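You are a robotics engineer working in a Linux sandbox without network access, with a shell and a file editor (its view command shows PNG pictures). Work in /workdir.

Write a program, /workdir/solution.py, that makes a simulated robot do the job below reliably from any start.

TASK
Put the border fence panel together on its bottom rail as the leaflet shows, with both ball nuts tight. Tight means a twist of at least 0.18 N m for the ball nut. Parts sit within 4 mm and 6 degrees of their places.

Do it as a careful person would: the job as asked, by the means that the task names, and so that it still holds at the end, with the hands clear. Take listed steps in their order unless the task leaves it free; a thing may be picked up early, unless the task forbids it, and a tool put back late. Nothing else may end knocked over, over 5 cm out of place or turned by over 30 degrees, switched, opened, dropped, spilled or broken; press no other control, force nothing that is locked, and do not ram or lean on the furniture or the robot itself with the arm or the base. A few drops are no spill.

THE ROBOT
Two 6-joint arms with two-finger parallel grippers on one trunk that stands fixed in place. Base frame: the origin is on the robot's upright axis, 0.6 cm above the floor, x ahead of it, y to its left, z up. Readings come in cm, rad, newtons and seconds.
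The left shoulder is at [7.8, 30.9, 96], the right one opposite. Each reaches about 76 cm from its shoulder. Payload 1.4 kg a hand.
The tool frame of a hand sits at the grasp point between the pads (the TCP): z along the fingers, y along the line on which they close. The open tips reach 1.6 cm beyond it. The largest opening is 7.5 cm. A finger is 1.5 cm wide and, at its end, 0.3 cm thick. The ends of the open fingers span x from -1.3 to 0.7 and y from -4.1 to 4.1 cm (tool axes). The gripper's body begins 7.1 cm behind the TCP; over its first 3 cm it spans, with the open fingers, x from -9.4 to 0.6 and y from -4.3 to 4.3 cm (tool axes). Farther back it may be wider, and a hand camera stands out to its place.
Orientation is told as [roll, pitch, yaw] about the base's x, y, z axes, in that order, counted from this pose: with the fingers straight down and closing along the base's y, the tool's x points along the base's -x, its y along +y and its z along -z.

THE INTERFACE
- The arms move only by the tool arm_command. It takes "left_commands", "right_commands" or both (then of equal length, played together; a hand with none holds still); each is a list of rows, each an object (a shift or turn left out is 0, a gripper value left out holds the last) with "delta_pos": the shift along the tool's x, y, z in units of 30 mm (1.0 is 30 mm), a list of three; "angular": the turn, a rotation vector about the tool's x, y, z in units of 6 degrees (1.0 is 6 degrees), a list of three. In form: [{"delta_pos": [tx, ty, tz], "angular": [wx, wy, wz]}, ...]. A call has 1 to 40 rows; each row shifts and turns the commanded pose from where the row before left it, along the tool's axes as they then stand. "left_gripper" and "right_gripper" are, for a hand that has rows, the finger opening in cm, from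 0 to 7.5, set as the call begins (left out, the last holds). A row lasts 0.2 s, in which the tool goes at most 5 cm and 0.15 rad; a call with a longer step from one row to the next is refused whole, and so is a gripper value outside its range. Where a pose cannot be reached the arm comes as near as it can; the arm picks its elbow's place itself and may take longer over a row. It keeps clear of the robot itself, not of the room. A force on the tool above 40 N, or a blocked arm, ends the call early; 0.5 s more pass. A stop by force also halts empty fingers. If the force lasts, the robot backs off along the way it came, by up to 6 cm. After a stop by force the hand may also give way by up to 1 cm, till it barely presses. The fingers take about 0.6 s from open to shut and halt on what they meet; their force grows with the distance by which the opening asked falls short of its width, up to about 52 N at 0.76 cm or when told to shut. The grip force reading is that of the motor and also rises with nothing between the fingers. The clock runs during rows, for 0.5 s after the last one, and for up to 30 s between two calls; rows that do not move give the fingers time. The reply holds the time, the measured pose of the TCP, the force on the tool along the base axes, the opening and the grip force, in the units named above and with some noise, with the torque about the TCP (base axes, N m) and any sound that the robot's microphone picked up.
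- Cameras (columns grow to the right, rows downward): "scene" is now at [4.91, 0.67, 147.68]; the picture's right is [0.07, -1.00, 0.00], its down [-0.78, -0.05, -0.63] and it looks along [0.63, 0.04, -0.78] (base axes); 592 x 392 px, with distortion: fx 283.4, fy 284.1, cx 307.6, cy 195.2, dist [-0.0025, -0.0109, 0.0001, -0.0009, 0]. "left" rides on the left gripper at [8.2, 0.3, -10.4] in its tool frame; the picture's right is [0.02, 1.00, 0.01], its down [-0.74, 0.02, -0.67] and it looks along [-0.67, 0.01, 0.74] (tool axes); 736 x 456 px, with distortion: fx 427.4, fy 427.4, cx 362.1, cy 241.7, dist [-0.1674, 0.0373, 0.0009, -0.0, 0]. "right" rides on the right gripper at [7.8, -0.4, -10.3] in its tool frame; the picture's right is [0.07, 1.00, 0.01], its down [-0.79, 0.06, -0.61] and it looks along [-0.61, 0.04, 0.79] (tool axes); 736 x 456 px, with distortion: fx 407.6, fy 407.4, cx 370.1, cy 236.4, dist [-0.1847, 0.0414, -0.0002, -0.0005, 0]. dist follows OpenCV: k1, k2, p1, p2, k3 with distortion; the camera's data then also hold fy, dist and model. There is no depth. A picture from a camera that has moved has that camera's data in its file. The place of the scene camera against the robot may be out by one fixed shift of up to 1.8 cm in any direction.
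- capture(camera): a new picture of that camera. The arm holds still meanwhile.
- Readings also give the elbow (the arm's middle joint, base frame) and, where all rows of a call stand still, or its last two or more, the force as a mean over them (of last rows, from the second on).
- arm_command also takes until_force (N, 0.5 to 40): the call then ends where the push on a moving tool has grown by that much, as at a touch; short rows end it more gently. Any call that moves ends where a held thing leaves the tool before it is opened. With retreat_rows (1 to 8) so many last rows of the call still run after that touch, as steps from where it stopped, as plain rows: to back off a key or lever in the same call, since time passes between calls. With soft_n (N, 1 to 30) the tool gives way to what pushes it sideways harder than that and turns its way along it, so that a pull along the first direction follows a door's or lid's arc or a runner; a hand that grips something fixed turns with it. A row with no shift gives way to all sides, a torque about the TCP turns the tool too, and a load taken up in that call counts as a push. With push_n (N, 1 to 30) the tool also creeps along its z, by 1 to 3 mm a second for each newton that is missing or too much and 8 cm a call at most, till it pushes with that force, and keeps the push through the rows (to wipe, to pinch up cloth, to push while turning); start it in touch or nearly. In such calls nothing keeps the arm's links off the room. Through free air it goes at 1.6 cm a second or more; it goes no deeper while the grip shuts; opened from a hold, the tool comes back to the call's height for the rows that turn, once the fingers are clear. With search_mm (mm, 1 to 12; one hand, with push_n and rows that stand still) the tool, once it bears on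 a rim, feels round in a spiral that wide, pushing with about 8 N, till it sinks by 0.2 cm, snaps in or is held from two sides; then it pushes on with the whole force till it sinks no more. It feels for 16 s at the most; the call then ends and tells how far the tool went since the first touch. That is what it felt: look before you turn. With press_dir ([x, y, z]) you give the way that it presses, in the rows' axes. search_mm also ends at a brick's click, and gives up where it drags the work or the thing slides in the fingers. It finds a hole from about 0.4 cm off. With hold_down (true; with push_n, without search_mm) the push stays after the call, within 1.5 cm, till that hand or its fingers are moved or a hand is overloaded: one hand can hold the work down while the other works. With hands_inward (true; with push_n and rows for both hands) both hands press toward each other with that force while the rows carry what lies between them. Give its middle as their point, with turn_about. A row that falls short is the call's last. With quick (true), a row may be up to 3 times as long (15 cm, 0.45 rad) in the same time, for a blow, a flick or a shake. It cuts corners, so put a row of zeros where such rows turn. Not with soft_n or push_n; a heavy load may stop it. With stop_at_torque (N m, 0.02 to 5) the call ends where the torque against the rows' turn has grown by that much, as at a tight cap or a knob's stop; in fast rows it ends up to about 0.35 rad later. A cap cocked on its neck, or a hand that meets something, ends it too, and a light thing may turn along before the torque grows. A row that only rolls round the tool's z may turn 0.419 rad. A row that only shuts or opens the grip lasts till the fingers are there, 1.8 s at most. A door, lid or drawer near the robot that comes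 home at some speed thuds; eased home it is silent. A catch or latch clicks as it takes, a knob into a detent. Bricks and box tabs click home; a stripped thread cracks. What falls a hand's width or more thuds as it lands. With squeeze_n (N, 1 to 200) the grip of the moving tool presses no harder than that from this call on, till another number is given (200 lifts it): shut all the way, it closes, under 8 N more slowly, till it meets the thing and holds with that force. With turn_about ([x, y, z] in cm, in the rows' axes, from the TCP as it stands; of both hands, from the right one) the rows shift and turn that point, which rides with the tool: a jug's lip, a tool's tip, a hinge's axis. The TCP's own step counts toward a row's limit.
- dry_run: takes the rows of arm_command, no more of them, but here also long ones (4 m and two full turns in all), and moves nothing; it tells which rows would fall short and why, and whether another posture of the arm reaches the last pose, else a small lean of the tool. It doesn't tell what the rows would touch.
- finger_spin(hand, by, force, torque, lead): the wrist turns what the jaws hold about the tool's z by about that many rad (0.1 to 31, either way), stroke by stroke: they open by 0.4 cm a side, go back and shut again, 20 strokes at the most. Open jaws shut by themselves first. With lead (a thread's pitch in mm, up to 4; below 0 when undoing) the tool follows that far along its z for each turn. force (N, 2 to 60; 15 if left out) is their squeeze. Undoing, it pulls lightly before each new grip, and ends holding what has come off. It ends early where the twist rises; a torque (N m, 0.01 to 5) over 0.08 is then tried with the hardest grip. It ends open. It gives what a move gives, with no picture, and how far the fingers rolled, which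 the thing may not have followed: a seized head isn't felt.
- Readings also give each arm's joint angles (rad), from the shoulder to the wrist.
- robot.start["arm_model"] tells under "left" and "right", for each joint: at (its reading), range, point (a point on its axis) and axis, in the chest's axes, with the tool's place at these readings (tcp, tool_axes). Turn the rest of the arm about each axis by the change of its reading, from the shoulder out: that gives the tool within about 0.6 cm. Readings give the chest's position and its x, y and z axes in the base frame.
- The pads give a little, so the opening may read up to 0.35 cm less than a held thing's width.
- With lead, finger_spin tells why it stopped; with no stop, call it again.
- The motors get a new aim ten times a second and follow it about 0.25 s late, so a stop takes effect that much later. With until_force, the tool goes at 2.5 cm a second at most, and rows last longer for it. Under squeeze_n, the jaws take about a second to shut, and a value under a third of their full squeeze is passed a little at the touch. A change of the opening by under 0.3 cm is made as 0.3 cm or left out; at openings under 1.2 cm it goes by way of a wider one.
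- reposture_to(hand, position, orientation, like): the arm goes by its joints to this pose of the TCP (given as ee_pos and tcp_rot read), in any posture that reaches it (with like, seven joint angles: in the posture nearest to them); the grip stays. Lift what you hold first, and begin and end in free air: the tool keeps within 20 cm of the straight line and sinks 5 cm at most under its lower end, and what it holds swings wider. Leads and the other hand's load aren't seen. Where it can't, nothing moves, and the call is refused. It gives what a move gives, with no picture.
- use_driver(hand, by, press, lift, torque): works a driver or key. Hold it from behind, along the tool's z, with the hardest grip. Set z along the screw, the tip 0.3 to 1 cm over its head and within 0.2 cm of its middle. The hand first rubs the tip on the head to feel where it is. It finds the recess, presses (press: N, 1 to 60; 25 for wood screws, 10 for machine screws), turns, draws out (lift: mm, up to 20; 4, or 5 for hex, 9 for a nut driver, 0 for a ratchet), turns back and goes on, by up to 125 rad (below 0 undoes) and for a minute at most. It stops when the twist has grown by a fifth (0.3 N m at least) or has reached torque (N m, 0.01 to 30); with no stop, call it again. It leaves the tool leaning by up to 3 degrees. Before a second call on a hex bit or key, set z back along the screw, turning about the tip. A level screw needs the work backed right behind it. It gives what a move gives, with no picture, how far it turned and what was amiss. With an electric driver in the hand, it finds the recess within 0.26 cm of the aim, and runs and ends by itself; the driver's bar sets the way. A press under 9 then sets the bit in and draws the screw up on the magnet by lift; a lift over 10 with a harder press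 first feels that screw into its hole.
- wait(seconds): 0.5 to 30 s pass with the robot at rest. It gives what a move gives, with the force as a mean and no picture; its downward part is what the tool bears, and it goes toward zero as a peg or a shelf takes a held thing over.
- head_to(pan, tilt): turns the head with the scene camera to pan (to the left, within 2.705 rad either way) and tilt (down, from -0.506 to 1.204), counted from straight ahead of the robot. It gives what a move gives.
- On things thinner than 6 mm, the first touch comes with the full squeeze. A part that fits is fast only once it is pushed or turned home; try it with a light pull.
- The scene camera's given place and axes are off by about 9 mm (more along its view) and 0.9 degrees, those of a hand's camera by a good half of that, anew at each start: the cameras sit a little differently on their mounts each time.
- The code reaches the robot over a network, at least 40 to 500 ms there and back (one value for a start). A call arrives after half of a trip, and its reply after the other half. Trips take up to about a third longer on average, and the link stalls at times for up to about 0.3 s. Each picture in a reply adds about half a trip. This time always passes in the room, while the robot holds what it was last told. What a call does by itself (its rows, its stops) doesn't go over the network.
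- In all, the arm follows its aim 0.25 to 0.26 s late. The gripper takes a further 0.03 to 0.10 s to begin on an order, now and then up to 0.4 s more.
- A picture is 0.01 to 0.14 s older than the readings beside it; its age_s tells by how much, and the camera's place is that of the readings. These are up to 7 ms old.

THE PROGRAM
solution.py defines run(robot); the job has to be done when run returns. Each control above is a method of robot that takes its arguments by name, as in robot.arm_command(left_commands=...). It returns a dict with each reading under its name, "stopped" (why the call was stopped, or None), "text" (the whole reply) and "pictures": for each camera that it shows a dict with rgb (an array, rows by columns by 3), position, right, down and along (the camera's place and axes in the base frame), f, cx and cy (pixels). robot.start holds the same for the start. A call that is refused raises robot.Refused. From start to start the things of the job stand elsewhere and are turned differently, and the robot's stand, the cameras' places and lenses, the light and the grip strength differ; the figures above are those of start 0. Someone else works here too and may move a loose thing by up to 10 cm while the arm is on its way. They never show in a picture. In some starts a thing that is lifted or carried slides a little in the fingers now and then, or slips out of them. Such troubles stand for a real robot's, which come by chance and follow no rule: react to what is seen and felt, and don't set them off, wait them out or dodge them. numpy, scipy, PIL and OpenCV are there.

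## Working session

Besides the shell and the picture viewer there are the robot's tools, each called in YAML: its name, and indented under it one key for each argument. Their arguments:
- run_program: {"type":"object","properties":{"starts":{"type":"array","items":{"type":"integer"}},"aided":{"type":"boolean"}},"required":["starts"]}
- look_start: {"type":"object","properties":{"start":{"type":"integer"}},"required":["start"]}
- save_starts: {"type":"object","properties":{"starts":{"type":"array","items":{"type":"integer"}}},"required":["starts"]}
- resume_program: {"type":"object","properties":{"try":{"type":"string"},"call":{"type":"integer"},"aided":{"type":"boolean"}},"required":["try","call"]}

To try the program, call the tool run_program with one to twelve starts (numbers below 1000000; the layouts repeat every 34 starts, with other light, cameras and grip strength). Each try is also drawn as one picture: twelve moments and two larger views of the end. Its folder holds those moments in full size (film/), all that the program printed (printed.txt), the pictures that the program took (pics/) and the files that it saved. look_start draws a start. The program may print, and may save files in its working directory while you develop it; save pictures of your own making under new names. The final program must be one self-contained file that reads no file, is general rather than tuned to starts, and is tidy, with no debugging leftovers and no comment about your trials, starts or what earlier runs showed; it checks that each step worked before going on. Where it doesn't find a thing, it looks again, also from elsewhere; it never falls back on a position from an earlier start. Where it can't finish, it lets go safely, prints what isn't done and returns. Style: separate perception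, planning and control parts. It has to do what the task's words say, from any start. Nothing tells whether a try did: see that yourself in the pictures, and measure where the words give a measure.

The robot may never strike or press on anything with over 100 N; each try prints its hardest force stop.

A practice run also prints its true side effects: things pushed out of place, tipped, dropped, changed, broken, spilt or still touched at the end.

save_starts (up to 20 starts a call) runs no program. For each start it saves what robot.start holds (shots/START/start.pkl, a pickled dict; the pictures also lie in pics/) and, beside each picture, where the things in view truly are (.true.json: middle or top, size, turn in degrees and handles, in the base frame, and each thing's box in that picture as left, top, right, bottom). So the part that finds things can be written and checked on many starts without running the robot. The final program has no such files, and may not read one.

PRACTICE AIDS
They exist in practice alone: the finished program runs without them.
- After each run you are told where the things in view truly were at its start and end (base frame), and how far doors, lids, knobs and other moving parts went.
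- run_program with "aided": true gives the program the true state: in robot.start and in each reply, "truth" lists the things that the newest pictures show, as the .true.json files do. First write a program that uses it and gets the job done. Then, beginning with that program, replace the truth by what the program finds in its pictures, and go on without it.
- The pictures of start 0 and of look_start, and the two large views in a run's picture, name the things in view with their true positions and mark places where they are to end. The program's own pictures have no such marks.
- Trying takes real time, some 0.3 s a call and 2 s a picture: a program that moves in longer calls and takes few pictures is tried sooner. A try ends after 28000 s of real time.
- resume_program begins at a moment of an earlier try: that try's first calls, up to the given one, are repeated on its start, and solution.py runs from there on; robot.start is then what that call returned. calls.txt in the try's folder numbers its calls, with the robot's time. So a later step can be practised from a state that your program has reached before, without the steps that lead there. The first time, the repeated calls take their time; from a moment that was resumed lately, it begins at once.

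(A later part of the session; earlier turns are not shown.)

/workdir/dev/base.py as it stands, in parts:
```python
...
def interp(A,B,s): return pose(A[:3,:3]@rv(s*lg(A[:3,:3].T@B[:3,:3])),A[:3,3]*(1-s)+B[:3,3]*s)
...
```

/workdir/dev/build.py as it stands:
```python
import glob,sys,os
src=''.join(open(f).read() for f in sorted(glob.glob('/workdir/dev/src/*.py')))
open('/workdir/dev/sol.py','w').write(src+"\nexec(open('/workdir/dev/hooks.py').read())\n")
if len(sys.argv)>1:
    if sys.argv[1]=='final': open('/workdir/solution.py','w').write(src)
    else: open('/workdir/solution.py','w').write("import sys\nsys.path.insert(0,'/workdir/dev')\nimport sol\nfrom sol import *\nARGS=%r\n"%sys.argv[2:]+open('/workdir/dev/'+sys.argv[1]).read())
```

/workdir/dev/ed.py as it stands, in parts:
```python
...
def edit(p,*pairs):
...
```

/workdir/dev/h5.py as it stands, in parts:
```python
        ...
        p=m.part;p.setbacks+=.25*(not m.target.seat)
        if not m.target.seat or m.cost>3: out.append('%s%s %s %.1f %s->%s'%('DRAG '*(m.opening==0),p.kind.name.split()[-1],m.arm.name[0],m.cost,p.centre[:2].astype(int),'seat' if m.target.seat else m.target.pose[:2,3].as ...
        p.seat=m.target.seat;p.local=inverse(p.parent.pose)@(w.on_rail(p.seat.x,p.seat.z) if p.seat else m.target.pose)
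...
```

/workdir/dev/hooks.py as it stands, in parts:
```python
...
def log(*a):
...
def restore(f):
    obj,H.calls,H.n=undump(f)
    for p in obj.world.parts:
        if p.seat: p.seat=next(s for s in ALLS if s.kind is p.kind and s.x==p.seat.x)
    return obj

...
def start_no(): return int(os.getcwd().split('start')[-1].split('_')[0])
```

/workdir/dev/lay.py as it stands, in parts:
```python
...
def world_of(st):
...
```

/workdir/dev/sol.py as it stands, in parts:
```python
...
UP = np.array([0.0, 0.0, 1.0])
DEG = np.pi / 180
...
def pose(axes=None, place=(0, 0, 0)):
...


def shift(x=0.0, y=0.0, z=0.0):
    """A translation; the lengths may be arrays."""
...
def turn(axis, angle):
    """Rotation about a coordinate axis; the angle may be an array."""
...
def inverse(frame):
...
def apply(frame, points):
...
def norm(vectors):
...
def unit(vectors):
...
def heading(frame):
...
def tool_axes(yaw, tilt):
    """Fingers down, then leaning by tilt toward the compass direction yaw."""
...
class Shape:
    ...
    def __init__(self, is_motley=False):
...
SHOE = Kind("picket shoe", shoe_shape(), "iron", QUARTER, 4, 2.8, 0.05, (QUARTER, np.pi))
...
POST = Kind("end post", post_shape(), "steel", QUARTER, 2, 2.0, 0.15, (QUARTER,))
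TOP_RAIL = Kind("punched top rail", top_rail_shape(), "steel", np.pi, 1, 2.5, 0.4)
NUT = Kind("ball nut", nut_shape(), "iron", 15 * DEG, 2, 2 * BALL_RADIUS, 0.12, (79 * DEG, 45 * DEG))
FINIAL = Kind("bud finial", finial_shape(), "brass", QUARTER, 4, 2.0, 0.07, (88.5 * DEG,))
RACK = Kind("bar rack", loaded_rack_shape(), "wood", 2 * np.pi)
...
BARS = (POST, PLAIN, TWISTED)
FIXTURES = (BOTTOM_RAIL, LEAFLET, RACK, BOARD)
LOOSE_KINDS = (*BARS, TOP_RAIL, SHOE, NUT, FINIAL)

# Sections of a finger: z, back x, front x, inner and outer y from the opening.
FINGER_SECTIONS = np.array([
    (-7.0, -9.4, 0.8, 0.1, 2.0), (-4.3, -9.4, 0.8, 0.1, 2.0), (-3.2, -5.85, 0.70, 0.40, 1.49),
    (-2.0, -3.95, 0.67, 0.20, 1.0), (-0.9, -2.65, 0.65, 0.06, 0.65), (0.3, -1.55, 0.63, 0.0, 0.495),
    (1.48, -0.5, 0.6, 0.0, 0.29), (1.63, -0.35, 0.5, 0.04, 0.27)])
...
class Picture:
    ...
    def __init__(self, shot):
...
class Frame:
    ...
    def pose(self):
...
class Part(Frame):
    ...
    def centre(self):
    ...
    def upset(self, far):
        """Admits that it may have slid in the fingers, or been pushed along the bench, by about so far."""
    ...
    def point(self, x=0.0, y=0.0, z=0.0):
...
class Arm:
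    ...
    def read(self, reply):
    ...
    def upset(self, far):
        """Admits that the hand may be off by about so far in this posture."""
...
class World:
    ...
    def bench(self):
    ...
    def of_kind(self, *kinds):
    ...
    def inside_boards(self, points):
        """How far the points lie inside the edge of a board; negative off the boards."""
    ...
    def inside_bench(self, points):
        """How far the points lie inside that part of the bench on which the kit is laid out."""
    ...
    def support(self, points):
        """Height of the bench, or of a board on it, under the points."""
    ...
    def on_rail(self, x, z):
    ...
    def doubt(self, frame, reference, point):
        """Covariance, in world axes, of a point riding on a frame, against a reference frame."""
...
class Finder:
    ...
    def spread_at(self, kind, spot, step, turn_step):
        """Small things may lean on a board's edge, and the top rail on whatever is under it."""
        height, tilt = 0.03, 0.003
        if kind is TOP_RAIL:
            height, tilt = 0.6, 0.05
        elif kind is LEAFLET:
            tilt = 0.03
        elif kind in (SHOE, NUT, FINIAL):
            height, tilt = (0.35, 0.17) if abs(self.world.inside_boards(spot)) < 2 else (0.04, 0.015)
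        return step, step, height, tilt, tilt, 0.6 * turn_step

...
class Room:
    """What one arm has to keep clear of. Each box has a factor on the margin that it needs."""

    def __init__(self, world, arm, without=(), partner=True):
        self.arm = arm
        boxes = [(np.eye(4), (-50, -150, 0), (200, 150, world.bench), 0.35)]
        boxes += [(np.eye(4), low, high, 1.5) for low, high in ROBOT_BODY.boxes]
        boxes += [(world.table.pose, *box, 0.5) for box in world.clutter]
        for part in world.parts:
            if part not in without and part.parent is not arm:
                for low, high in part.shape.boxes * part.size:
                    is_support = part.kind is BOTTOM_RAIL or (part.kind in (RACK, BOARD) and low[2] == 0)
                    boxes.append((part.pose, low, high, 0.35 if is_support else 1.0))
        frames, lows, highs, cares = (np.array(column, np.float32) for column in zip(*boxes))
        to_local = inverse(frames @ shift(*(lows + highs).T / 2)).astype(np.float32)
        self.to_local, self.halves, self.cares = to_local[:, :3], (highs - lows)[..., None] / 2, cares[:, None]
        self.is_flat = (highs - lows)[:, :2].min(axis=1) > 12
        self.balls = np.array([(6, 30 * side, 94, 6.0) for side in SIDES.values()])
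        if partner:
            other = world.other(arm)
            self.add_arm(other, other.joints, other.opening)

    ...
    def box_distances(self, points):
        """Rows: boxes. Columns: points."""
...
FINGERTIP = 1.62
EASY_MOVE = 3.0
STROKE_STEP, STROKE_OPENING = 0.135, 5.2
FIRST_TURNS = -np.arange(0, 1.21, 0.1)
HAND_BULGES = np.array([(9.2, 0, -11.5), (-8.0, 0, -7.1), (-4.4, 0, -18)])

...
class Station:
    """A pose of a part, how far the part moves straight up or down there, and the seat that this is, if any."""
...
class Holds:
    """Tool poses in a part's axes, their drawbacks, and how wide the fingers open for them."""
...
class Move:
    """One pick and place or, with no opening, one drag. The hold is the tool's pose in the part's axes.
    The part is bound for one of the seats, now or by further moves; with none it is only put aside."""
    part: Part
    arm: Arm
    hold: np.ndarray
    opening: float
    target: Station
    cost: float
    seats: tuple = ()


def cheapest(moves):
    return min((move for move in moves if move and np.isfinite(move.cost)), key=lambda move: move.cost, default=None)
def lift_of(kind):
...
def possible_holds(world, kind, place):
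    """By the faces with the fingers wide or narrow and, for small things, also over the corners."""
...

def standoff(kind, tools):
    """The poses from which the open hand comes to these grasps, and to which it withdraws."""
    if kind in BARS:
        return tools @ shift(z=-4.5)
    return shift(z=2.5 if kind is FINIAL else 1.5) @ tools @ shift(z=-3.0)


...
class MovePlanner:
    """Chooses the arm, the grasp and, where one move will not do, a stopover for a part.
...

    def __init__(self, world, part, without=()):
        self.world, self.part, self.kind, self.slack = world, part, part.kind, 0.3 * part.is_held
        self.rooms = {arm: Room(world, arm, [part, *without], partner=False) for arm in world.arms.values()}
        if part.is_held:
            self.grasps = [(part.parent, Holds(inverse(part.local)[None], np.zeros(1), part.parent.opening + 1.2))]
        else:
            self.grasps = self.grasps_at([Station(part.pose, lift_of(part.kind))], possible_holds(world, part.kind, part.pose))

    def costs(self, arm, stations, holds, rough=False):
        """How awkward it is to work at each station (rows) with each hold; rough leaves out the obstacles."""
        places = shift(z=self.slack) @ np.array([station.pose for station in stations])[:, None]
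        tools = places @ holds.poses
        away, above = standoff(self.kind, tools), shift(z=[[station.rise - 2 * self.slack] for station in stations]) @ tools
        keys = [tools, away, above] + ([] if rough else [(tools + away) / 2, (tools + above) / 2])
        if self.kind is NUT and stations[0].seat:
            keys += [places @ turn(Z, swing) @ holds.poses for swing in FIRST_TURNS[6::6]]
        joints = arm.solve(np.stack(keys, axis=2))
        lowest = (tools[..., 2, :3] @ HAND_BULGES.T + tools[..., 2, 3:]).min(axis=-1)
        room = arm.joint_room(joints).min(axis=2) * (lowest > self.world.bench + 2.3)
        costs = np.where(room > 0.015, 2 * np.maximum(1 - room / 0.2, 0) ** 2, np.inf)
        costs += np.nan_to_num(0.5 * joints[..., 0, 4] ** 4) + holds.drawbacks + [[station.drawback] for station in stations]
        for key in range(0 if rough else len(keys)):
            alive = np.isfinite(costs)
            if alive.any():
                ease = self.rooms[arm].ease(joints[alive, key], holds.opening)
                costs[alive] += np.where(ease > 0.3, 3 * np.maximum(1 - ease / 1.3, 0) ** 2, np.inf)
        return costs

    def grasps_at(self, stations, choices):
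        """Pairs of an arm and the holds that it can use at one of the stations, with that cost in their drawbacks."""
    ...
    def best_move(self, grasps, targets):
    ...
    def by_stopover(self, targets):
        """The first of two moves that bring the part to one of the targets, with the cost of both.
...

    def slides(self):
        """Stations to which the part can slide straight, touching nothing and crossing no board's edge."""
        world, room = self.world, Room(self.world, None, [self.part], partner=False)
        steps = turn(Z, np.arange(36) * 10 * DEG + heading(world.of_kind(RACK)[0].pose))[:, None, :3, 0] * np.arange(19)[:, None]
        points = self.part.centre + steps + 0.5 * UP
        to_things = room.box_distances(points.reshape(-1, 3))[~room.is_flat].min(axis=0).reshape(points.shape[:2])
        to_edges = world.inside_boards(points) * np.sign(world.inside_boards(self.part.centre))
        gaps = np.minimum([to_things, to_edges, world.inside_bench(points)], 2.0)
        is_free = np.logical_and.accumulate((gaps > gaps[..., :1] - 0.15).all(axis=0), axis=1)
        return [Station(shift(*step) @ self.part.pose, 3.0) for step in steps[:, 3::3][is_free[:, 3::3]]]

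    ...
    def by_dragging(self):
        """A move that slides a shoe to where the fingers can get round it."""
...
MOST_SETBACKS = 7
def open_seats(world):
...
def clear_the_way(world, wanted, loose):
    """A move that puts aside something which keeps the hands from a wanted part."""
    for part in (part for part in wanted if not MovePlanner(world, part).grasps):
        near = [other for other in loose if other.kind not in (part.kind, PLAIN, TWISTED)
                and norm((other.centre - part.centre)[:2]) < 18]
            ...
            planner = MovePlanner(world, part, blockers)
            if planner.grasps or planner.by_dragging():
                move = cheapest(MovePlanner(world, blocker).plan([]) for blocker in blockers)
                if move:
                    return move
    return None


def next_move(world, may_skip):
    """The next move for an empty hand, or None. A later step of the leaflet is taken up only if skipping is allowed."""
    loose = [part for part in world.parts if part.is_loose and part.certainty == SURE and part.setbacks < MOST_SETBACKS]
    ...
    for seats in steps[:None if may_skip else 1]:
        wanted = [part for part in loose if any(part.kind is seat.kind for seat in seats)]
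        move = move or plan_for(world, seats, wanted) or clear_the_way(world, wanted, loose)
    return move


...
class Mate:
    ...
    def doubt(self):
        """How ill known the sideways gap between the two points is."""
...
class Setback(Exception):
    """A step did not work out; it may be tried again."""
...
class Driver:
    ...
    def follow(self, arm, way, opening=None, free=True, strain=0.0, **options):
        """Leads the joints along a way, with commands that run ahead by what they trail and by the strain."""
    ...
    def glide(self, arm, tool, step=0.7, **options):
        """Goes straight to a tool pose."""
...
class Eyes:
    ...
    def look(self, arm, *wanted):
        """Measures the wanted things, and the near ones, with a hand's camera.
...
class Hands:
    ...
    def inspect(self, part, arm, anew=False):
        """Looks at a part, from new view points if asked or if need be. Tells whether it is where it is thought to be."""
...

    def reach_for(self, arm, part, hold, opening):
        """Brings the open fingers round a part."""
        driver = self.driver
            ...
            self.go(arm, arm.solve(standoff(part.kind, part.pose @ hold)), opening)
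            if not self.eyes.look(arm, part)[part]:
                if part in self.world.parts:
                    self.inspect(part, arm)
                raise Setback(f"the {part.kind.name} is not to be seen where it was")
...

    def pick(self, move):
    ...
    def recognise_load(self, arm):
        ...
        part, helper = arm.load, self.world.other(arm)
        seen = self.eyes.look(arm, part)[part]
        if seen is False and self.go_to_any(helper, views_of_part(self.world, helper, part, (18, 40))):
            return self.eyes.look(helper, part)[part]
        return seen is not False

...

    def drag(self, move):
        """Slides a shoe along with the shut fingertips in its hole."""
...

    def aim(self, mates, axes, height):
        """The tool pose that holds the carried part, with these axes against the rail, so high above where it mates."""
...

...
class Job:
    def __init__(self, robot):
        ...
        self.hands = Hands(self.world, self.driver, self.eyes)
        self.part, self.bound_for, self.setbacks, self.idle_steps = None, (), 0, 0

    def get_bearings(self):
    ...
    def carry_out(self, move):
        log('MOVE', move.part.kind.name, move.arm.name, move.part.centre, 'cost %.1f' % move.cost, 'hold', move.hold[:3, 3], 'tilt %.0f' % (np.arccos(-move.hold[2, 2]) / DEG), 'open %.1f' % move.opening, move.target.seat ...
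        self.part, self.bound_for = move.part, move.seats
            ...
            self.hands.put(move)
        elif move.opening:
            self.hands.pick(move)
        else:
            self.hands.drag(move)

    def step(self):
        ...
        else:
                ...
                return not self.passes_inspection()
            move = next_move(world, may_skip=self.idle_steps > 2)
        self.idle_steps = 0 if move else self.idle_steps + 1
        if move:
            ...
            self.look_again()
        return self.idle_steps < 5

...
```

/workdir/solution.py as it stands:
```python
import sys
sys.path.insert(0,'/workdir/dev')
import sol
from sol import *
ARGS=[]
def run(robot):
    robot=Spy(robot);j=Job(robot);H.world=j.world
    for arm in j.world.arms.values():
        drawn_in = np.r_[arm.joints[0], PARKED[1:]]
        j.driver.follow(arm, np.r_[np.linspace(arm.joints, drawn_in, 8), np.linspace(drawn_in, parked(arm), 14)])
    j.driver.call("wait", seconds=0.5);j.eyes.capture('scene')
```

```bash
cd /workdir/dev; cp -r src src_v3; grep -n "def tool_axes" -A8 src/*.py | cut -c1-150; grep -n "self.ends\|self.core\|self.boxes" src/10_model.py | head; python3 - <<'E'
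from ed import edit
edit('50',
'''    def __init__(self, world, arm, without=(), partner=True):
''','''    def __init__(self, world, arm, without=(), partner=True, filled=()):
''',
'''    """What one arm has to keep clear of. Each box has a factor on the margin that it needs."""
''','''    """What one arm has to keep clear of, now or when some more seats are filled.
    Each box has a factor on the margin that it needs."""
''',
'''        boxes += [(world.table.pose, *box, 0.5) for box in world.clutter]
''','''        boxes += [(world.table.pose, *box, 0.5) for box in world.clutter]
        boxes += [(world.on_rail(seat.x, seat.z), *box, 1.0) for seat in filled for box in seat.kind.shape.boxes * world.size]
''')
edit('52',
'''    """One pick and place or, with no opening, one drag. The hold is the tool's pose in the part's axes.
''','''    """One pick and place, or one shove along the bench. The hold is the tool's pose in the part's axes.
''',
'''    seats: tuple = ()

''','''    seats: tuple = ()
    is_shove: bool = False

''',
'''def standoff(kind, tools):
''','''def jostled(kind, holds, times=10):
    """Many holds that are a little off these, for parts that are hard to get at."""
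    poses, drawbacks = np.repeat(holds.poses, times, axis=0), np.repeat(holds.drawbacks, times)
    shares = np.random.default_rng().uniform(-1, 1, (6, len(poses)))
    (x, y, z), angles = shares[:3] * [[0.35], [0.25], [0.15]], shares[3:] * (0.4 if kind is NUT else 0.12)
    swings = turn(X, angles[X]) @ turn(Y, angles[Y]) @ turn(Z, angles[Z])
    return Holds(poses @ shift(x, y, z + 0.8) @ swings @ shift(z=-0.8), drawbacks + 0.7 + 0.4 * norm(shares.T) ** 2, holds.opening)


def rakes(part, way, opening, count=1500):
    """Holds that set the fingertips down close behind a part, to shove it this way.
    They should meet it low down and on a broad front."""
    random, foot = np.random.default_rng(), np.r_[part.centre[:2], part.world.support(part.centre)]
    course = pose(np.c_[way, np.cross(UP, way), UP], foot)
    yaws, tilts, rolls, asides, heights = random.uniform((-np.pi, -0.7, -1.5, -0.3, 0.35), (np.pi, 1.2, 1.5, 0.3, 1), (count, 5)).T
    tools = shift(0, asides, heights) @ tool_axes(yaws, tilts) @ turn(Z, rolls) @ shift(z=-FINGERTIP)
    sections = np.linspace(FINGER_SECTIONS[3:-1], FINGER_SECTIONS[4:], 6).reshape(-1, 5)
    fingers = np.array([(x, side * (opening / 2 + y), z) for z, back, front, inner, outer in sections
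                        for x in np.linspace(back, front, 4) for y in (inner, outer) for side in (1, -1)])
    tools[:, Z, 3] += heights - (tools[:, Z, :3] @ fingers.T + tools[:, Z, 3:]).min(axis=1)
    ahead, aside, high = np.moveaxis(tools[:, :3, :3] @ fingers.T + tools[:, :3, 3:], 1, 0)
    skin = apply(inverse(course) @ part.pose, np.linspace(*part.shape.ends.swapaxes(0, 1), 6).reshape(-1, 3) * part.size)
    levels = np.arange(0, 7, 0.1)
    rear = (skin[:, X] + 6 * np.maximum(np.abs(skin[:, Z] - levels[:, None]) - 0.1, 0)).min(axis=1)
    overlaps = np.where(np.abs(aside) < 1.8, ahead - np.interp(high, levels, rear), -9)
    touching = np.where(overlaps > overlaps.max(axis=1, keepdims=True) - 0.2, aside, np.nan)
    flank = np.minimum(np.nanmax(touching, axis=1), -np.nanmin(touching, axis=1))
    drawbacks = 4 * np.maximum(0.8 - flank, 0) + np.maximum(overlaps.max(axis=1) + rear.min() - 0.6, 0) + 2 * heights - 0.7
    poses = inverse(part.pose) @ course @ shift(x=-overlaps.max(axis=1) - RAKE_GAP) @ tools
    return Holds(poses[drawbacks < 5], drawbacks[drawbacks < 5], opening)


def standoff(kind, tools):
''',
'''STROKE_STEP, STROKE_OPENING = 0.135, 5.2
''','''STROKE_STEP, STROKE_OPENING = 0.135, 5.2
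RAKE_GAP, RAKE_OPENINGS = 0.5, (0, 1.3)
''',
('''    def __init__(self, world, part, without=()):''','''    def costs('''),
'''    def __init__(self, world, part, without=(), filled=()):
        self.world, self.part, self.kind, self.slack = world, part, part.kind, 0.3 * part.is_held
        self.rooms = {arm: Room(world, arm, [part, *without], False, filled) for arm in world.arms.values()}
        if part.is_held:
            self.grasps = [(part.parent, Holds(inverse(part.local)[None], np.zeros(1), part.parent.opening + 1.2))]
        else:
            here, choices = [Station(part.pose, lift_of(part.kind))], possible_holds(world, part.kind, part.pose)
            self.grasps = self.grasps_at(here, choices)
            if self.grasp_cost > EASY_MOVE and part.kind in SMALL_KINDS:
                self.grasps += self.grasps_at(here, [jostled(part.kind, holds) for holds in choices[1:]])

    @property
    def grasp_cost(self):
        return min((holds.drawbacks[0] for _, holds in self.grasps), default=np.inf)

''',
('''    def slides(self):''',None),
'''    def slides(self, way):
        """Stations to which the part can slide this way, touching nothing and crossing no board's edge."""
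        world, room = self.world, Room(self.world, None, [self.part], partner=False)
        steps = np.outer(np.arange(19), way)
        points = np.r_[self.part.centre[:2], world.support(self.part.centre) + 1.3] + steps
        to_edges = world.inside_boards(points) * np.sign(world.inside_boards(points[0]))
        gaps = np.minimum([room.box_distances(points)[~room.is_flat].min(axis=0), to_edges, world.inside_bench(points) / 2], 2.0)
        is_free = np.logical_and.accumulate((gaps > gaps[:, :1] - 0.15).all(axis=0))
        return [Station(shift(*step) @ self.part.pose, 2.0) for step in steps[3::3][is_free[3::3]]]

    def shoves(self, way):
        """Moves that shove the part this way, with the cost of the grasp that is to follow."""
        ends, choices = self.slides(way), possible_holds(self.world, self.kind, self.part.pose)[1:]
        starts = [Station(self.part.pose, 2.0)] * bool(ends)
        grasps = self.grasps_at(starts, (rakes(self.part, way, opening) for opening in RAKE_OPENINGS))
        for end in ends:
            grasps = [(arm, holds) for arm, holds in self.worst_on_way(grasps, end, way) if len(holds.poses)]
            onward = sum(np.exp(-holds.drawbacks).sum() for _, holds in self.grasps_at([end] * bool(grasps), choices))
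            for arm, holds in grasps if onward else []:
                cost = holds.drawbacks[0] + 0.15 * norm(end.pose[:3, 3] - self.part.point()) + 6 - np.log(onward)
                yield Move(self.part, arm, holds.poses[0], holds.opening, end, cost, is_shove=True)
            if onward > 10:
                return

    def worst_on_way(self, grasps, end, way):
        """The grasps, costed and sorted anew for the last stretch of a slide."""
        stretch = [Station(shift(*-back * way) @ end.pose, end.rise) for back in (0, 1.5)]
        for arm, holds in grasps:
            costs = self.costs(arm, stretch, Holds(holds.poses, 0, holds.opening)).max(axis=0)
            costs = np.maximum(holds.drawbacks, 0.5 * holds.drawbacks + costs)
            usable = np.argsort(costs)[:np.isfinite(costs).sum()]
            yield arm, Holds(holds.poses[usable], costs[usable], holds.opening)

    def by_shoving(self):
        """A move that slides a shoe or a nut to where the fingers can get round it."""
        if self.kind not in (SHOE, NUT) or self.grasp_cost < HARD_GRASP:
            return None
        ways = turn(Z, np.arange(24) * 15 * DEG + heading(self.world.of_kind(RACK)[0].pose))[:, :3, X]
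        return cheapest(move for way in ways for move in self.shoves(way))

    def plan(self, targets, direct_only=False):
        direct = self.best_move(self.grasps, targets) if targets else None
        if direct_only or (direct and direct.cost < EASY_MOVE):
            return direct
        return cheapest([direct, self.grasps and self.by_stopover(targets), self.by_shoving()])
''',
'''EASY_MOVE = 3.0
''','''EASY_MOVE, HARD_GRASP = 3.0, 6.0
''')
edit('10','''LOOSE_KINDS = (*BARS, TOP_RAIL, SHOE, NUT, FINIAL)
''','''SMALL_KINDS = (SHOE, NUT, FINIAL)
LOOSE_KINDS = (*BARS, TOP_RAIL, *SMALL_KINDS)
''')
edit('40','elif kind in (SHOE, NUT, FINIAL):','elif kind in SMALL_KINDS:')
edit('53','planner.by_dragging()','planner.by_shoving()',
'''def next_move(world, may_skip):
''','''def bring_forward(world, loose):
    """A move that rescues a small part which the panel is going to shut in."""
    panel = [seat for seat in open_seats(world) if seat.kind not in SMALL_KINDS]
    gone = [part for part in loose if part.kind not in SMALL_KINDS]
    for part in loose:
        if part.kind in (NUT, FINIAL) and part.setbacks < MOST_SETBACKS / 2:
            later = MovePlanner(world, part, gone, panel).grasp_cost
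            if later > EASY_MOVE and later > MovePlanner(world, part, gone).grasp_cost + 1 or later == np.inf:
                move = MovePlanner(world, part).plan([])
                if move:
                    return move
    return None


def next_move(world, may_skip):
''',
'''        wanted = [part for part in loose if any(part.kind is seat.kind for seat in seats)]
''','''        wanted = [part for part in loose if any(part.kind is seat.kind for seat in seats)]
        if seats[0].kind in BARS:
            move = move or bring_forward(world, loose)
''')
edit('70',
('''    def drag(self, move):''','''    def aim('''),
'''    def shove(self, move):
        """Slides a part along the bench, with the fingertips behind it."""
        arm, part, driver = move.arm, move.part, self.driver
        run = np.r_[(move.target.pose - part.pose)[:2, 3], 0]
        self.reach_for(arm, part, move.hold, move.opening)
        if norm(part.point() + run - move.target.pose[:3, 3]) > 1:
            raise Setback(f"the {part.kind.name} has been moved")
        end = shift(*run) @ part.pose @ move.hold
        driver.glide(arm, shift(*RAKE_GAP * unit(run)) @ end, 0.35, free=False)
        part.local = inverse(part.parent.pose) @ shift(*run) @ part.pose
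        part.upset(0.8)
        driver.glide(arm, end)
        driver.glide(arm, standoff(part.kind, end))
        if not self.inspect(part, arm):
            raise Setback(f"the {part.kind.name} did not come along")

''',
'''            if not self.eyes.look(arm, part)[part]:
                if part in self.world.parts:
''','''            seen = self.eyes.look(arm, part)[part]
            if not (seen or seen is None and self.is_known(part, arm)):
                if part in self.world.parts:
''',
'''    def reach_for(self, arm, part, hold, opening):
''','''    def is_known(self, part, arm):
        """Whether earlier views and the things round a part tell well enough where it is from the hand."""
        return part in self.world.parts and np.trace(self.world.doubt(part, arm, part.centre)) < 0.25 ** 2

    def reach_for(self, arm, part, hold, opening):
''')
edit('80','''        elif move.opening:
            self.hands.pick(move)
        else:
            self.hands.drag(move)
''','''        elif move.is_shove:
            self.hands.shove(move)
        else:
            self.hands.pick(move)
''',
"log('MOVE', move.part.kind.name,","log('MOVE' + ' SHOVE' * move.is_shove, move.part.kind.name,",
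'''            move = next_move(world, may_skip=self.idle_steps > 2)
''','''            self.may_skip |= self.idle_steps > 1
            move = next_move(world, self.may_skip)
''',
'''        self.part, self.bound_for, self.setbacks, self.idle_steps = None, (), 0, 0
''','''        self.part, self.bound_for = None, ()
        self.setbacks, self.idle_steps, self.may_skip = 0, 0, False
''','self.idle_steps < 5','self.idle_steps < 4')
E
sed -i "s/(m.opening==0)/m.is_shove/" h5.py; sed -i 's/^    return obj$/    obj.may_skip=getattr(obj,"may_skip",False);return obj/' hooks.py
cat > h9.py <<'E'
from sol import *
import sys
for st in map(int,sys.argv[1:]):
    w=world_of(st)
    for p in w.of_kind(SHOE):
        if MovePlanner(w,p).grasp_cost>4:
          for wo in ((),w.of_kind(POST),w.of_kind(*BARS)):
            t=time.time();pl=MovePlanner(w,p,wo);t1=time.time();m=pl.by_shoving()
            print(st,p.centre[:2].round(),len(wo),'grasp %.1f'%pl.grasp_cost,'%.1fs %.1fs'%(t1-t,time.time()-t1),m and '%s cost %.1f open %.1f run %s z %s y %s tip %s'%(m.arm.name,m.cost,m.opening,(m.target.pose-p.pose)[:2,3].round(),(p.pose@m.hold)[:3,2],(p.pose@m.hold)[:3,1],apply(p.pose@m.hold,(0,0,1.62))-p.point()),flush=True)
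E
python3 build.py; OMP_NUM_THREADS=1 timeout 550 python3 h9.py 1 2 6 11 13 14 17 19 21
```

```text
src/10_model.py:123:def tool_axes(yaw, tilt):
src/10_model.py-124-    """Fingers down, then leaning by tilt toward the compass direction yaw."""
src/10_model.py-125-    return turn(Z, yaw) @ turn(Y, -np.asarray(tilt)) @ FINGERS_DOWN
src/10_model.py-126-
src/10_model.py-127-
src/10_model.py-128-def link_frames(joints):
src/10_model.py-129-    """The six links and the tool, for one or many sets of joint angles."""
src/10_model.py-130-    frames = []
src/10_model.py-131-    for k, axis in enumerate(JOINT_AXES):
208:        self.ends = np.zeros((0, 2, 3))
215:        self.ends = np.r_[self.ends, np.stack([starts, stops], -2).reshape(-1, 2, 3)]
261:        self.boxes = np.array([(points.min(axis=0), points.max(axis=0)) for points in self.solids])
262:        low, high = self.boxes[:, 0].min(axis=0), self.boxes[:, 1].max(axis=0)
264:        self.core = self._spread_inside(14)
1 [42. 40.] 0 grasp inf 0.3s 1.0s None
1 [42. 40.] 2 grasp 4.9 0.3s 0.0s None
1 [42. 40.] 6 grasp 0.0 0.0s 0.0s None
2 [ 72. -12.] 0 grasp 3.9 0.2s 0.0s None
2 [ 72. -12.] 2 grasp 3.4 0.2s 0.0s None
2 [ 72. -12.] 6 grasp 3.8 0.2s 0.0s None
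11 [78. 32.] 0 grasp inf 0.2s 2.1s None
11 [78. 32.] 2 grasp inf 0.2s 2.0s None
11 [78. 32.] 6 grasp inf 0.2s 3.5s left cost 12.8 open 0.0 run [-8.  4.] z [ 0.86  0.28 -0.42] y [-0.48  0.2  -0.85] tip [ 2.83 -1.27  1.29]
14 [46. 46.] 0 grasp 3.6 0.3s 0.0s None
14 [46. 46.] 2 grasp 0.8 0.0s 0.0s None
14 [46. 46.] 6 grasp 0.0 0.0s 0.0s None
17 [36. 60.] 0 grasp inf 0.3s 0.9s None
17 [36. 60.] 2 grasp 4.4 0.3s 0.0s None
17 [36. 60.] 6 grasp 0.2 0.0s 0.0s None
19 [48. 55.] 0 grasp 4.8 0.3s 0.0s None
19 [48. 55.] 2 grasp 6.7 0.3s 1.5s None
19 [48. 55.] 6 grasp 0.8 0.0s 0.0s None
21 [52. 21.] 0 grasp inf 0.3s 1.3s None
21 [52. 21.] 2 grasp 3.6 0.3s 0.0s None
21 [52. 21.] 6 grasp 1.2 0.0s 0.0s None
```

```bash
cd /workdir/dev; sed -i 's/^import sys$/import sys,sol;sol.HARD_GRASP=0/; s/grasp_cost>4/grasp_cost>2.5/; s/,w.of_kind(\*BARS))/)/' h9.py; OMP_NUM_THREADS=1 timeout 550 python3 h9.py 1 2 6 13 17 19 21; cat e7.py; ls ../runs/038_start{1,21,47}/ck_1[2-6]?.pkl
```

```text
1 [42. 40.] 0 grasp inf 0.3s 1.0s None
1 [42. 40.] 2 grasp 5.4 0.3s 1.5s left cost 9.1 open 0.0 run [-1.  6.] z [ 0.44 -0.04 -0.9 ] y [ 0.9  -0.01  0.44] tip [ 0.41 -2.56  1.13]
2 [ 72. -12.] 0 grasp 3.9 0.2s 2.2s right cost 11.5 open 1.3 run [-3. -2.] z [ 0.77 -0.25 -0.59] y [0.64 0.29 0.72] tip [2.78 1.57 1.75]
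2 [ 72. -12.] 2 grasp 3.7 0.2s 2.4s right cost 8.3 open 1.3 run [-12.  -3.] z [ 0.84 -0.19 -0.51] y [0.53 0.07 0.84] tip [3.84 1.15 1.75]
6 [54. 34.] 0 grasp 4.2 0.3s 1.5s None
6 [54. 34.] 2 grasp 5.5 0.3s 1.5s None
13 [22. 39.] 0 grasp 5.4 0.3s 3.3s left cost 6.2 open 1.3 run [-2.  6.] z [ 0.1  -0.19 -0.98] y [0.92 0.39 0.02] tip [ 0.8  -2.93  0.97]
13 [22. 39.] 2 grasp 3.9 0.3s 3.6s left cost 5.6 open 1.3 run [-2.  6.] z [-0.33  0.52 -0.79] y [-0.94 -0.12  0.32] tip [ 0.52 -2.42  1.11]
17 [36. 60.] 0 grasp inf 0.3s 0.9s None
17 [36. 60.] 2 grasp 7.4 0.3s 1.4s left cost 11.2 open 0.0 run [ 2. -9.] z [ 0.45  0.3  -0.84] y [-0.86 -0.11 -0.5 ] tip [-0.42  2.77  0.79]
19 [48. 55.] 0 grasp 4.2 0.3s 1.8s None
19 [48. 55.] 2 grasp 4.0 0.3s 1.5s None
21 [52. 21.] 0 grasp inf 0.3s 1.2s None
21 [52. 21.] 2 grasp 4.3 0.3s 2.0s left cost 6.6 open 0.0 run [-1.  6.] z [ 0.52 -0.35 -0.78] y [0.85 0.34 0.41] tip [ 0.55 -3.    0.78]
import traceback
def run(robot):
    robot=Spy(robot);stop=ARGS[0];most=int(ARGS[1])
    if len(ARGS)>2:
        j=restore('/workdir/runs/'+ARGS[2]);H.world=j.world
        for k,v in dict(part=None,bound_for=(),idle_steps=0).items(): j.__dict__.setdefault(k,v)
        j.setbacks=0
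        if len(ARGS)>3: exec(ARGS[3],dict(globals(),j=j,w=j.world))
    else:
        j=Job(robot);H.world=j.world
        if not any(j.attempt(j.prepare) for _ in range(3)): return
        checkpoint(j,'prepared')
        if start_no()%34<22: log('AUDIT',audit(j.world,saved_truth(start_no()%34)))
    w=j.world
    try:
      while not (open_seats(w) and stop in open_seats(w)[0].kind.name) and j.setbacks<most and j.attempt(j.step) is not False:
        checkpoint(j,'')
      checkpoint(j,'end')
      j.stand_clear()
      j.report()
    except Exception: log(traceback.format_exc())
    flush_overlay()
../runs/038_start1/ck_127.pkl
../runs/038_start1/ck_136.pkl
../runs/038_start1/ck_148.pkl
../runs/038_start1/ck_158.pkl
../runs/038_start1/ck_168.pkl
../runs/038_start21/ck_130.pkl
../runs/038_start21/ck_143.pkl
../runs/038_start21/ck_152.pkl
../runs/038_start21/ck_162.pkl
../runs/038_start47/ck_120.pkl
../runs/038_start47/ck_132.pkl
../runs/038_start47/ck_147.pkl
```

```bash
cd /workdir/dev; sed -i 's/def jostled(kind, holds, times=10)/def jostled(kind, holds, times=40)/' src/52_moves.py
python3 - <<'E'
s=open('e7.py').read()
s=s.replace("j=restore('/workdir/runs/'+ARGS[2])","j=restore('/workdir/runs/'+[a for a in ARGS[2].split(',') if 'start%d/'%start_no() in a][0])")
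s=s.replace("j.setbacks<most and","j.setbacks<most and j.idle_steps<3 and")
open('e7.py','w').write(s)
E
python3 build.py e7.py "plain" 3 038_start1/ck_158.pkl,038_start21/ck_143.pkl,038_start47/ck_132.pkl
```

```text
(no output)
```

resume_program:
  try: "038_start1"
  call: 158
  aided: true

```text
start 1: the program ran to its end; ended at 435 s after 24 calls; force stops 0; side effects: none; picture: runs/039_start1/film.png
truly, at the start (base frame, cm): bottom rail middle [42.4, 3.9, 75.0], turned -80.0 degrees; picket shoe middle [25.8, 14.3, 74.0], turned 51.0 degrees; plain picket middle [46.4, 45.6, 84.1], turned 99.0 degrees; bud finial middle [53.9, 0.9, 76.2], turned 62.0 degrees; picket shoe middle [23.6, 39.6, 74.9], turned -85.0 degrees; twisted picket middle [47.0, 39.7, 85.2], turned 91.0 degrees; bud finial middle [40.5, -44.7, 77.2], turned 83.0 degrees; picket shoe middle [41.5, 39.5, 74.9], turned -179.0 degrees; twisted picket middle [50.3, 32.1, 85.2], turned 112.0 degrees; bud finial middle [41.9, -29.9, 77.2], turned -93.0 degrees; picket shoe middle [30.8, 7.1, 74.0], turned -81.0 degrees; plain picket middle [48.2, 27.7, 84.1], turned 96.0 degrees; bud finial middle [28.6, -43.9, 76.2], turned 76.0 degrees; end post middle [37.1, 39.8, 83.4], turned -81.0 degrees; end post middle [37.9, 31.6, 83.4], turned 96.0 degrees; punched top rail middle [45.1, -23.6, 75.4], turned -166.0 degrees
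truly, at the end (base frame, cm): bottom rail middle [42.4, 3.9, 75.0], turned -80.0 degrees; picket shoe middle [42.0, 6.7, 77.7], turned 100.0 degrees; plain picket middle [46.4, 45.6, 84.1], turned 99.0 degrees; bud finial middle [53.9, 0.9, 76.2], turned 62.0 degrees; picket shoe middle [43.0, 0.9, 77.7], turned 100.0 degrees; twisted picket middle [47.0, 39.7, 85.2], turned 91.0 degrees; bud finial middle [40.5, -44.7, 77.2], turned 83.0 degrees; picket shoe middle [44.0, -4.8, 77.7], turned 100.0 degrees; twisted picket middle [50.3, 32.1, 85.2], turned 112.0 degrees; bud finial middle [41.9, -29.9, 77.2], turned -93.0 degrees; picket shoe middle [40.9, 12.4, 77.7], turned 11.0 degrees; plain picket middle [48.2, 27.7, 84.1], turned 96.0 degrees; bud finial middle [28.6, -43.9, 76.2], turned 76.0 degrees; end post middle [21.8, 59.5, 82.4], turned -16.0 degrees; end post middle [37.9, 31.6, 83.4], turned 96.0 degrees; punched top rail middle [45.1, -23.6, 75.4], turned -166.0 degrees
Not done: the plain picket at -8 cm is not in place; the plain picket at +8 cm is not in place; the twisted picket at -3 cm is not in place; the twisted picket at +3 cm is not in place; the end post at -14 cm is not in place; the end post at +14 cm is not in place; the punched top rail at +0 cm is not in place; the ball nut at -14 cm is not in place; the ball nut at +14 cm is not in place; the bud finial at -8 cm is not in place; the bud finial at +8 cm is not in place; the bud finial at -3 cm is not in place; the bud finial at +3 cm is not in place.
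```

```bash
cd /workdir/dev; ./R 039_start1 0 999
```

```text
[159 0] MOVE picket shoe left [41.58 39.57 75.01] cost 6.5 hold [ 0.36 -0.01  1.86] tilt 34 open 3.8 8.4
[162 388]    settle 0 0.70 [ 0.01 -0.1  -0.14] -> [ 0.01 -0.1  -0.14] F [-0.19  0.55  2.04]
[162 388] pic 46 left d0.04/0.15 bo:0.96/5 sh:0.94/2 !ba:0.65/7 po:0.96/4 pl:0.94/0 tw:0.87/3
[163 392]    settle 0 0.85 [ 0.08 -0.05 -0.04] -> [ 0.08 -0.05 -0.04] F [-2.7  0.1  2.3]
[168 397] pic 47 left d0.05/0.13 bo:0.78/1 sh:0.94/6 !ba:0.67/2 po:0.97/8 pl:0.90/0 pl:0.89/0 tw:0.93/2 tw:0.99/0
[168 397] MOVE picket shoe left [41.5  39.43 78.45] cost 0.0 hold [0.39 0.01 1.89] tilt 33 open 4.0 8.4
[173 414] pic 48 left d0.11/0.15 bo:0.97/5 sh:0.83/7 pu:0.95/5 sh:0.89/11 nu:0.80/5 fi:0.80/1 nu:0.83/3
[176 418]    settle 3 1.05 [ 0.1  -0.28 -0.24] -> [0.01 0.04 0.1 ] F [ 0.8 -0.3  0.9]
[180 422] PUT picket shoe (8.4, np.float64(0.21)) true [8.55 0.06 4.45] yaw 0 tilt 0 | believed [ 8.44 -0.    4.51] yaw -0.4 lean 0.6
[180 422] pic 49 left d0.06/0.26 bo:0.93/1 sh:0.92/4 pu:0.99/1 sh:0.98/12 fi:0.86/1 nu:0.85/6 fi:0.92/2 nu:0.86/4
```

```bash
cd /workdir/dev; sed -i "s/      j.report()/      if stop=='none': j.report()/" e7.py; python3 build.py e7.py "plain" 3 038_start1/ck_158.pkl,038_start21/ck_143.pkl,038_start47/ck_132.pkl "
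G=Job.step.__globals__;G['HARD_GRASP']=2.5;p0=MovePlanner.plan
MovePlanner.plan=lambda s,t,d=False: s.by_shoving() or p0(s,t,d)
"
```

```text
(no output)
```

resume_program:
  try: "038_start47"
  call: 132
  aided: true

```text
start 47: the program ran to its end; ended at 377 s after 30 calls; force stops 0; side effects: none; picture: runs/040_start47/film.png
truly, at the start (base frame, cm): bottom rail middle [39.5, -2.0, 75.5], turned -86.0 degrees; picket shoe middle [27.3, 22.5, 75.5], turned 35.0 degrees; plain picket middle [48.3, 42.9, 84.8], turned 7.0 degrees; bud finial middle [25.8, -36.6, 77.6], turned 119.0 degrees; picket shoe middle [46.9, 20.1, 75.5], turned 177.0 degrees; twisted picket middle [48.5, 36.8, 85.9], turned 177.0 degrees; bud finial middle [29.6, -16.5, 76.8], turned -19.0 degrees; picket shoe middle [21.6, 38.6, 74.5], turned 128.0 degrees; twisted picket middle [48.7, 30.7, 85.9], turned -173.0 degrees; bud finial middle [38.8, -34.5, 77.6], turned -23.0 degrees; picket shoe middle [22.9, 47.8, 75.0], turned 146.0 degrees; plain picket middle [48.9, 24.6, 84.8], turned 92.0 degrees; bud finial middle [44.8, -40.6, 77.6], turned 54.0 degrees; end post middle [38.4, 37.6, 84.0], turned 94.0 degrees; end post middle [38.7, 29.2, 84.0], turned 92.0 degrees; punched top rail middle [41.1, -26.0, 76.1], turned -177.0 degrees
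truly, at the end (base frame, cm): bottom rail middle [39.5, -2.0, 75.5], turned -86.0 degrees; picket shoe middle [38.8, 6.8, 78.3], turned 95.0 degrees; plain picket middle [48.3, 42.9, 84.8], turned 7.0 degrees; bud finial middle [25.8, -36.6, 77.6], turned 119.0 degrees; picket shoe middle [39.8, -4.8, 78.3], turned 95.0 degrees; twisted picket middle [48.5, 36.8, 85.9], turned 177.0 degrees; bud finial middle [29.6, -16.5, 76.8], turned -19.0 degrees; picket shoe middle [21.4, 40.7, 74.5], turned 125.0 degrees; twisted picket middle [48.7, 30.7, 85.9], turned -173.0 degrees; bud finial middle [38.8, -34.5, 77.6], turned -23.0 degrees; picket shoe middle [39.2, 0.9, 78.3], turned -176.0 degrees; plain picket middle [48.9, 24.6, 84.8], turned 92.0 degrees; bud finial middle [44.8, -40.6, 77.6], turned 54.0 degrees; end post middle [38.4, 37.6, 84.0], turned 94.0 degrees; end post middle [38.7, 29.2, 84.0], turned 92.0 degrees; punched top rail middle [41.1, -26.0, 76.1], turned -177.0 degrees
Setback: the left arm was stopped on its way.
Setback: the left arm was stopped on its way.
Setback: the fingers do not get round the picket shoe.
```

resume_program:
  try: "038_start1"
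  call: 158
  aided: true

```text
start 1: the program ran to its end; ended at 535 s after 63 calls; force stops 0; side effects: none; picture: runs/041_start1/film.png
truly, at the start (base frame, cm): bottom rail middle [42.4, 3.9, 75.0], turned -80.0 degrees; picket shoe middle [25.8, 14.3, 74.0], turned 51.0 degrees; plain picket middle [46.4, 45.6, 84.1], turned 99.0 degrees; bud finial middle [53.9, 0.9, 76.2], turned 62.0 degrees; picket shoe middle [23.6, 39.6, 74.9], turned -85.0 degrees; twisted picket middle [47.0, 39.7, 85.2], turned 91.0 degrees; bud finial middle [40.5, -44.7, 77.2], turned 83.0 degrees; picket shoe middle [41.5, 39.5, 74.9], turned -179.0 degrees; twisted picket middle [50.3, 32.1, 85.2], turned 112.0 degrees; bud finial middle [41.9, -29.9, 77.2], turned -93.0 degrees; picket shoe middle [30.8, 7.1, 74.0], turned -81.0 degrees; plain picket middle [48.2, 27.7, 84.1], turned 96.0 degrees; bud finial middle [28.6, -43.9, 76.2], turned 76.0 degrees; end post middle [37.1, 39.8, 83.4], turned -81.0 degrees; end post middle [37.9, 31.6, 83.4], turned 96.0 degrees; punched top rail middle [45.1, -23.6, 75.4], turned -166.0 degrees
truly, at the end (base frame, cm): bottom rail middle [42.4, 3.9, 75.0], turned -80.0 degrees; picket shoe middle [42.0, 6.7, 77.7], turned 100.0 degrees; plain picket middle [46.4, 45.6, 84.1], turned 99.0 degrees; bud finial middle [53.9, 0.9, 76.2], turned 62.0 degrees; picket shoe middle [43.0, 0.9, 77.7], turned 100.0 degrees; twisted picket middle [47.0, 39.7, 85.2], turned 91.0 degrees; bud finial middle [40.5, -44.7, 77.2], turned 83.0 degrees; picket shoe middle [43.9, -4.8, 77.7], turned 100.0 degrees; twisted picket middle [50.3, 32.1, 85.2], turned 112.0 degrees; bud finial middle [41.9, -29.9, 77.2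], turned -93.0 degrees; picket shoe middle [40.9, 12.4, 77.7], turned 11.0 degrees; plain picket middle [48.2, 27.7, 84.1], turned 96.0 degrees; bud finial middle [28.6, -43.9, 76.2], turned 76.0 degrees; end post middle [21.8, 59.5, 82.4], turned -16.0 degrees; end post middle [37.9, 31.6, 83.4], turned 96.0 degrees; punched top rail middle [45.1, -23.6, 75.4], turned -166.0 degrees
Setback: the picket shoe did not come along.
```

```bash
cd /workdir/dev; ./R 040_start47 0 999; ./R 041_start1 0 999
```

```text
[133 0] MOVE picket shoe left [21.14 38.62 74.55] cost 2.1 hold [-0.09 -0.66  1.93] tilt 15 open 3.8 8.4
[136 328] SETBACK the left arm was stopped on its way
[137 328] MOVE picket shoe left [21.14 38.62 74.55] cost 2.3 hold [ 0.05 -0.55  1.9 ] tilt 14 open 3.8 8.4
[139 332] SETBACK the left arm was stopped on its way
[140 332] MOVE SHOVE picket shoe left [21.14 38.62 74.55] cost 8.0 hold [1.62 2.69 2.41] tilt 15 open 1.3 [21.03 41.61 73.66]
[143 345] pic 40 left d0.04/0.16 sh:1.00/4 ba:1.00/3
[144 347]    settle 1 0.82 [ 0.17 -0.14  0.08] -> [ 0.08  0.17 -0.02] F [ 2.   1.9 -1.6]
[145 350]    settle 0 0.89 [-0.09  0.05  0.02] -> [-0.09  0.05  0.02] F [-0.1 -0.5  1.7]
[150 357] pic 41 left d0.04/0.15 sh:1.00/6 ba:0.98/8
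[151 357] MOVE SHOVE picket shoe left [20.99 40.69 74.56] cost 7.4 hold [1.72 2.99 2.09] tilt 1 open 1.3 [20.87 43.69 73.66]
[154 365]    settle 0 0.68 [0.03 0.15 0.06] -> [0.03 0.15 0.06] F [ 2.39  1.67 -0.72]
[154 365] pic 43 left d0.07/0.15 sh:1.00/7 ba:0.99/8
[160 372]    settle 5 25.25 [ 0.09  0.11 -3.28] -> [ 0.09  0.11 -3.28] F [ 1.  -0.3  2.3]
[161 374] SETBACK the fingers do not get round the picket shoe
[159 0] MOVE SHOVE picket shoe left [41.58 39.57 75.01] cost 13.1 hold [0.4  2.72 2.24] tilt 29 open 0.0 [40.97 45.54 74.12]
[162 389]    settle 0 0.72 [ 0.09 -0.09 -0.13] -> [ 0.09 -0.09 -0.13] F [-0.1   0.66  2.04]
[162 389] pic 46 left d0.03/0.14 sh:1.00/8 !ba:0.76/20 po:0.95/2 pl:0.91/0 tw:0.95/3
[164 394]    settle 1 0.92 [ 0.08 -0.17 -0.09] -> [-0.03 -0.01 -0.12] F [-1.6 -0.7  1.3]
[169 403] pic 47 left d0.09/0.15 !sh:0.30/7 ba:0.85/17 po:1.00/0 pl:0.98/1 tw:0.87/13 tw:0.93/1
[172 407] pic 48 left d0.14/0.14 !sh:0.29/18 ba:0.83/12 po:0.96/6 pl:0.98/3 tw:0.91/10
[175 416] SETBACK the picket shoe did not come along
[175 416] pic 49 right d0.15/0.26 ba:0.87/6 po:0.84/11 pl:0.84/3 tw:0.80/4
[183 442] pic 52 left d0.01/0.14 bo:0.93/3 ba:0.81/11 po:0.85/0 pl:0.82/2 sh:0.97/13
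[186 452] pic 53 left d0.07/0.12 bo:0.98/1 ba:0.97/22 po:0.99/5 sh:0.90/4 sh:0.99/10 sh:0.91/8
[189 464] MOVE picket shoe left [40.62 43.57 74.98] cost 0.6 hold [0.8  0.   1.73] tilt 40 open 4.5 8.4
[189 464] pic 54 left d0.08/0.14 ba:0.87/5 pl:1.00/0 tw:0.86/2 tw:0.86/1 sh:0.91/12
[192 470]    settle 0 0.66 [ 0.05 -0.15 -0.01] -> [ 0.05 -0.15 -0.01] F [0.15 0.81 2.14]
[192 470] pic 55 left d0.04/0.14 ba:0.73/1 po:0.90/1 pl:0.92/1 tw:0.85/6 tw:0.88/1
[194 474]    settle 1 0.56 [0.01 0.17 0.07] -> [ 0.03 -0.05  0.01] F [-0.5 -0.8  1.4]
[199 480] pic 56 left d0.04/0.13 sh:0.94/1 ba:0.79/8 tw:0.90/24 tw:0.89/1
[199 480] MOVE picket shoe left [40.07 43.94 78.38] cost 0.0 hold [ 0.65 -0.    1.75] tilt 40 open 4.0 8.4
[204 497] pic 57 left d0.03/0.15 bo:1.00/2 sh:0.85/2 pu:0.88/2 sh:0.88/13 nu:0.78/4 fi:0.71/1 nu:0.89/2
[207 504] pic 58 right d0.05/0.15 bo:0.86/3 !sh:0.47/13 pu:0.97/16 nu:0.99/0
[210 510] pic 59 right d0.08/0.14 bo:0.95/5 sh:0.55/6 pu:0.93/16 !sh:0.36/5 nu:0.91/0 fi:0.83/1 nu:0.86/2
[215 517]    settle 5 0.76 [ 0.19 -0.38 -0.32] -> [0.02 0.03 0.03] F [ 0.6 -1.  -2.7]
[219 521] PUT picket shoe (8.4, np.float64(0.29)) true [ 8.53 -0.03  4.45] yaw 0 tilt 0 | believed [ 8.4  -0.09  4.5 ] yaw 0.2 lean 0.2
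[219 521] pic 60 left d0.03/0.25 bo:0.95/2 sh:0.95/4 pu:0.91/2 sh:0.96/15 fi:0.83/0 nu:0.84/6 fi:0.83/0 nu:0.82/3
```

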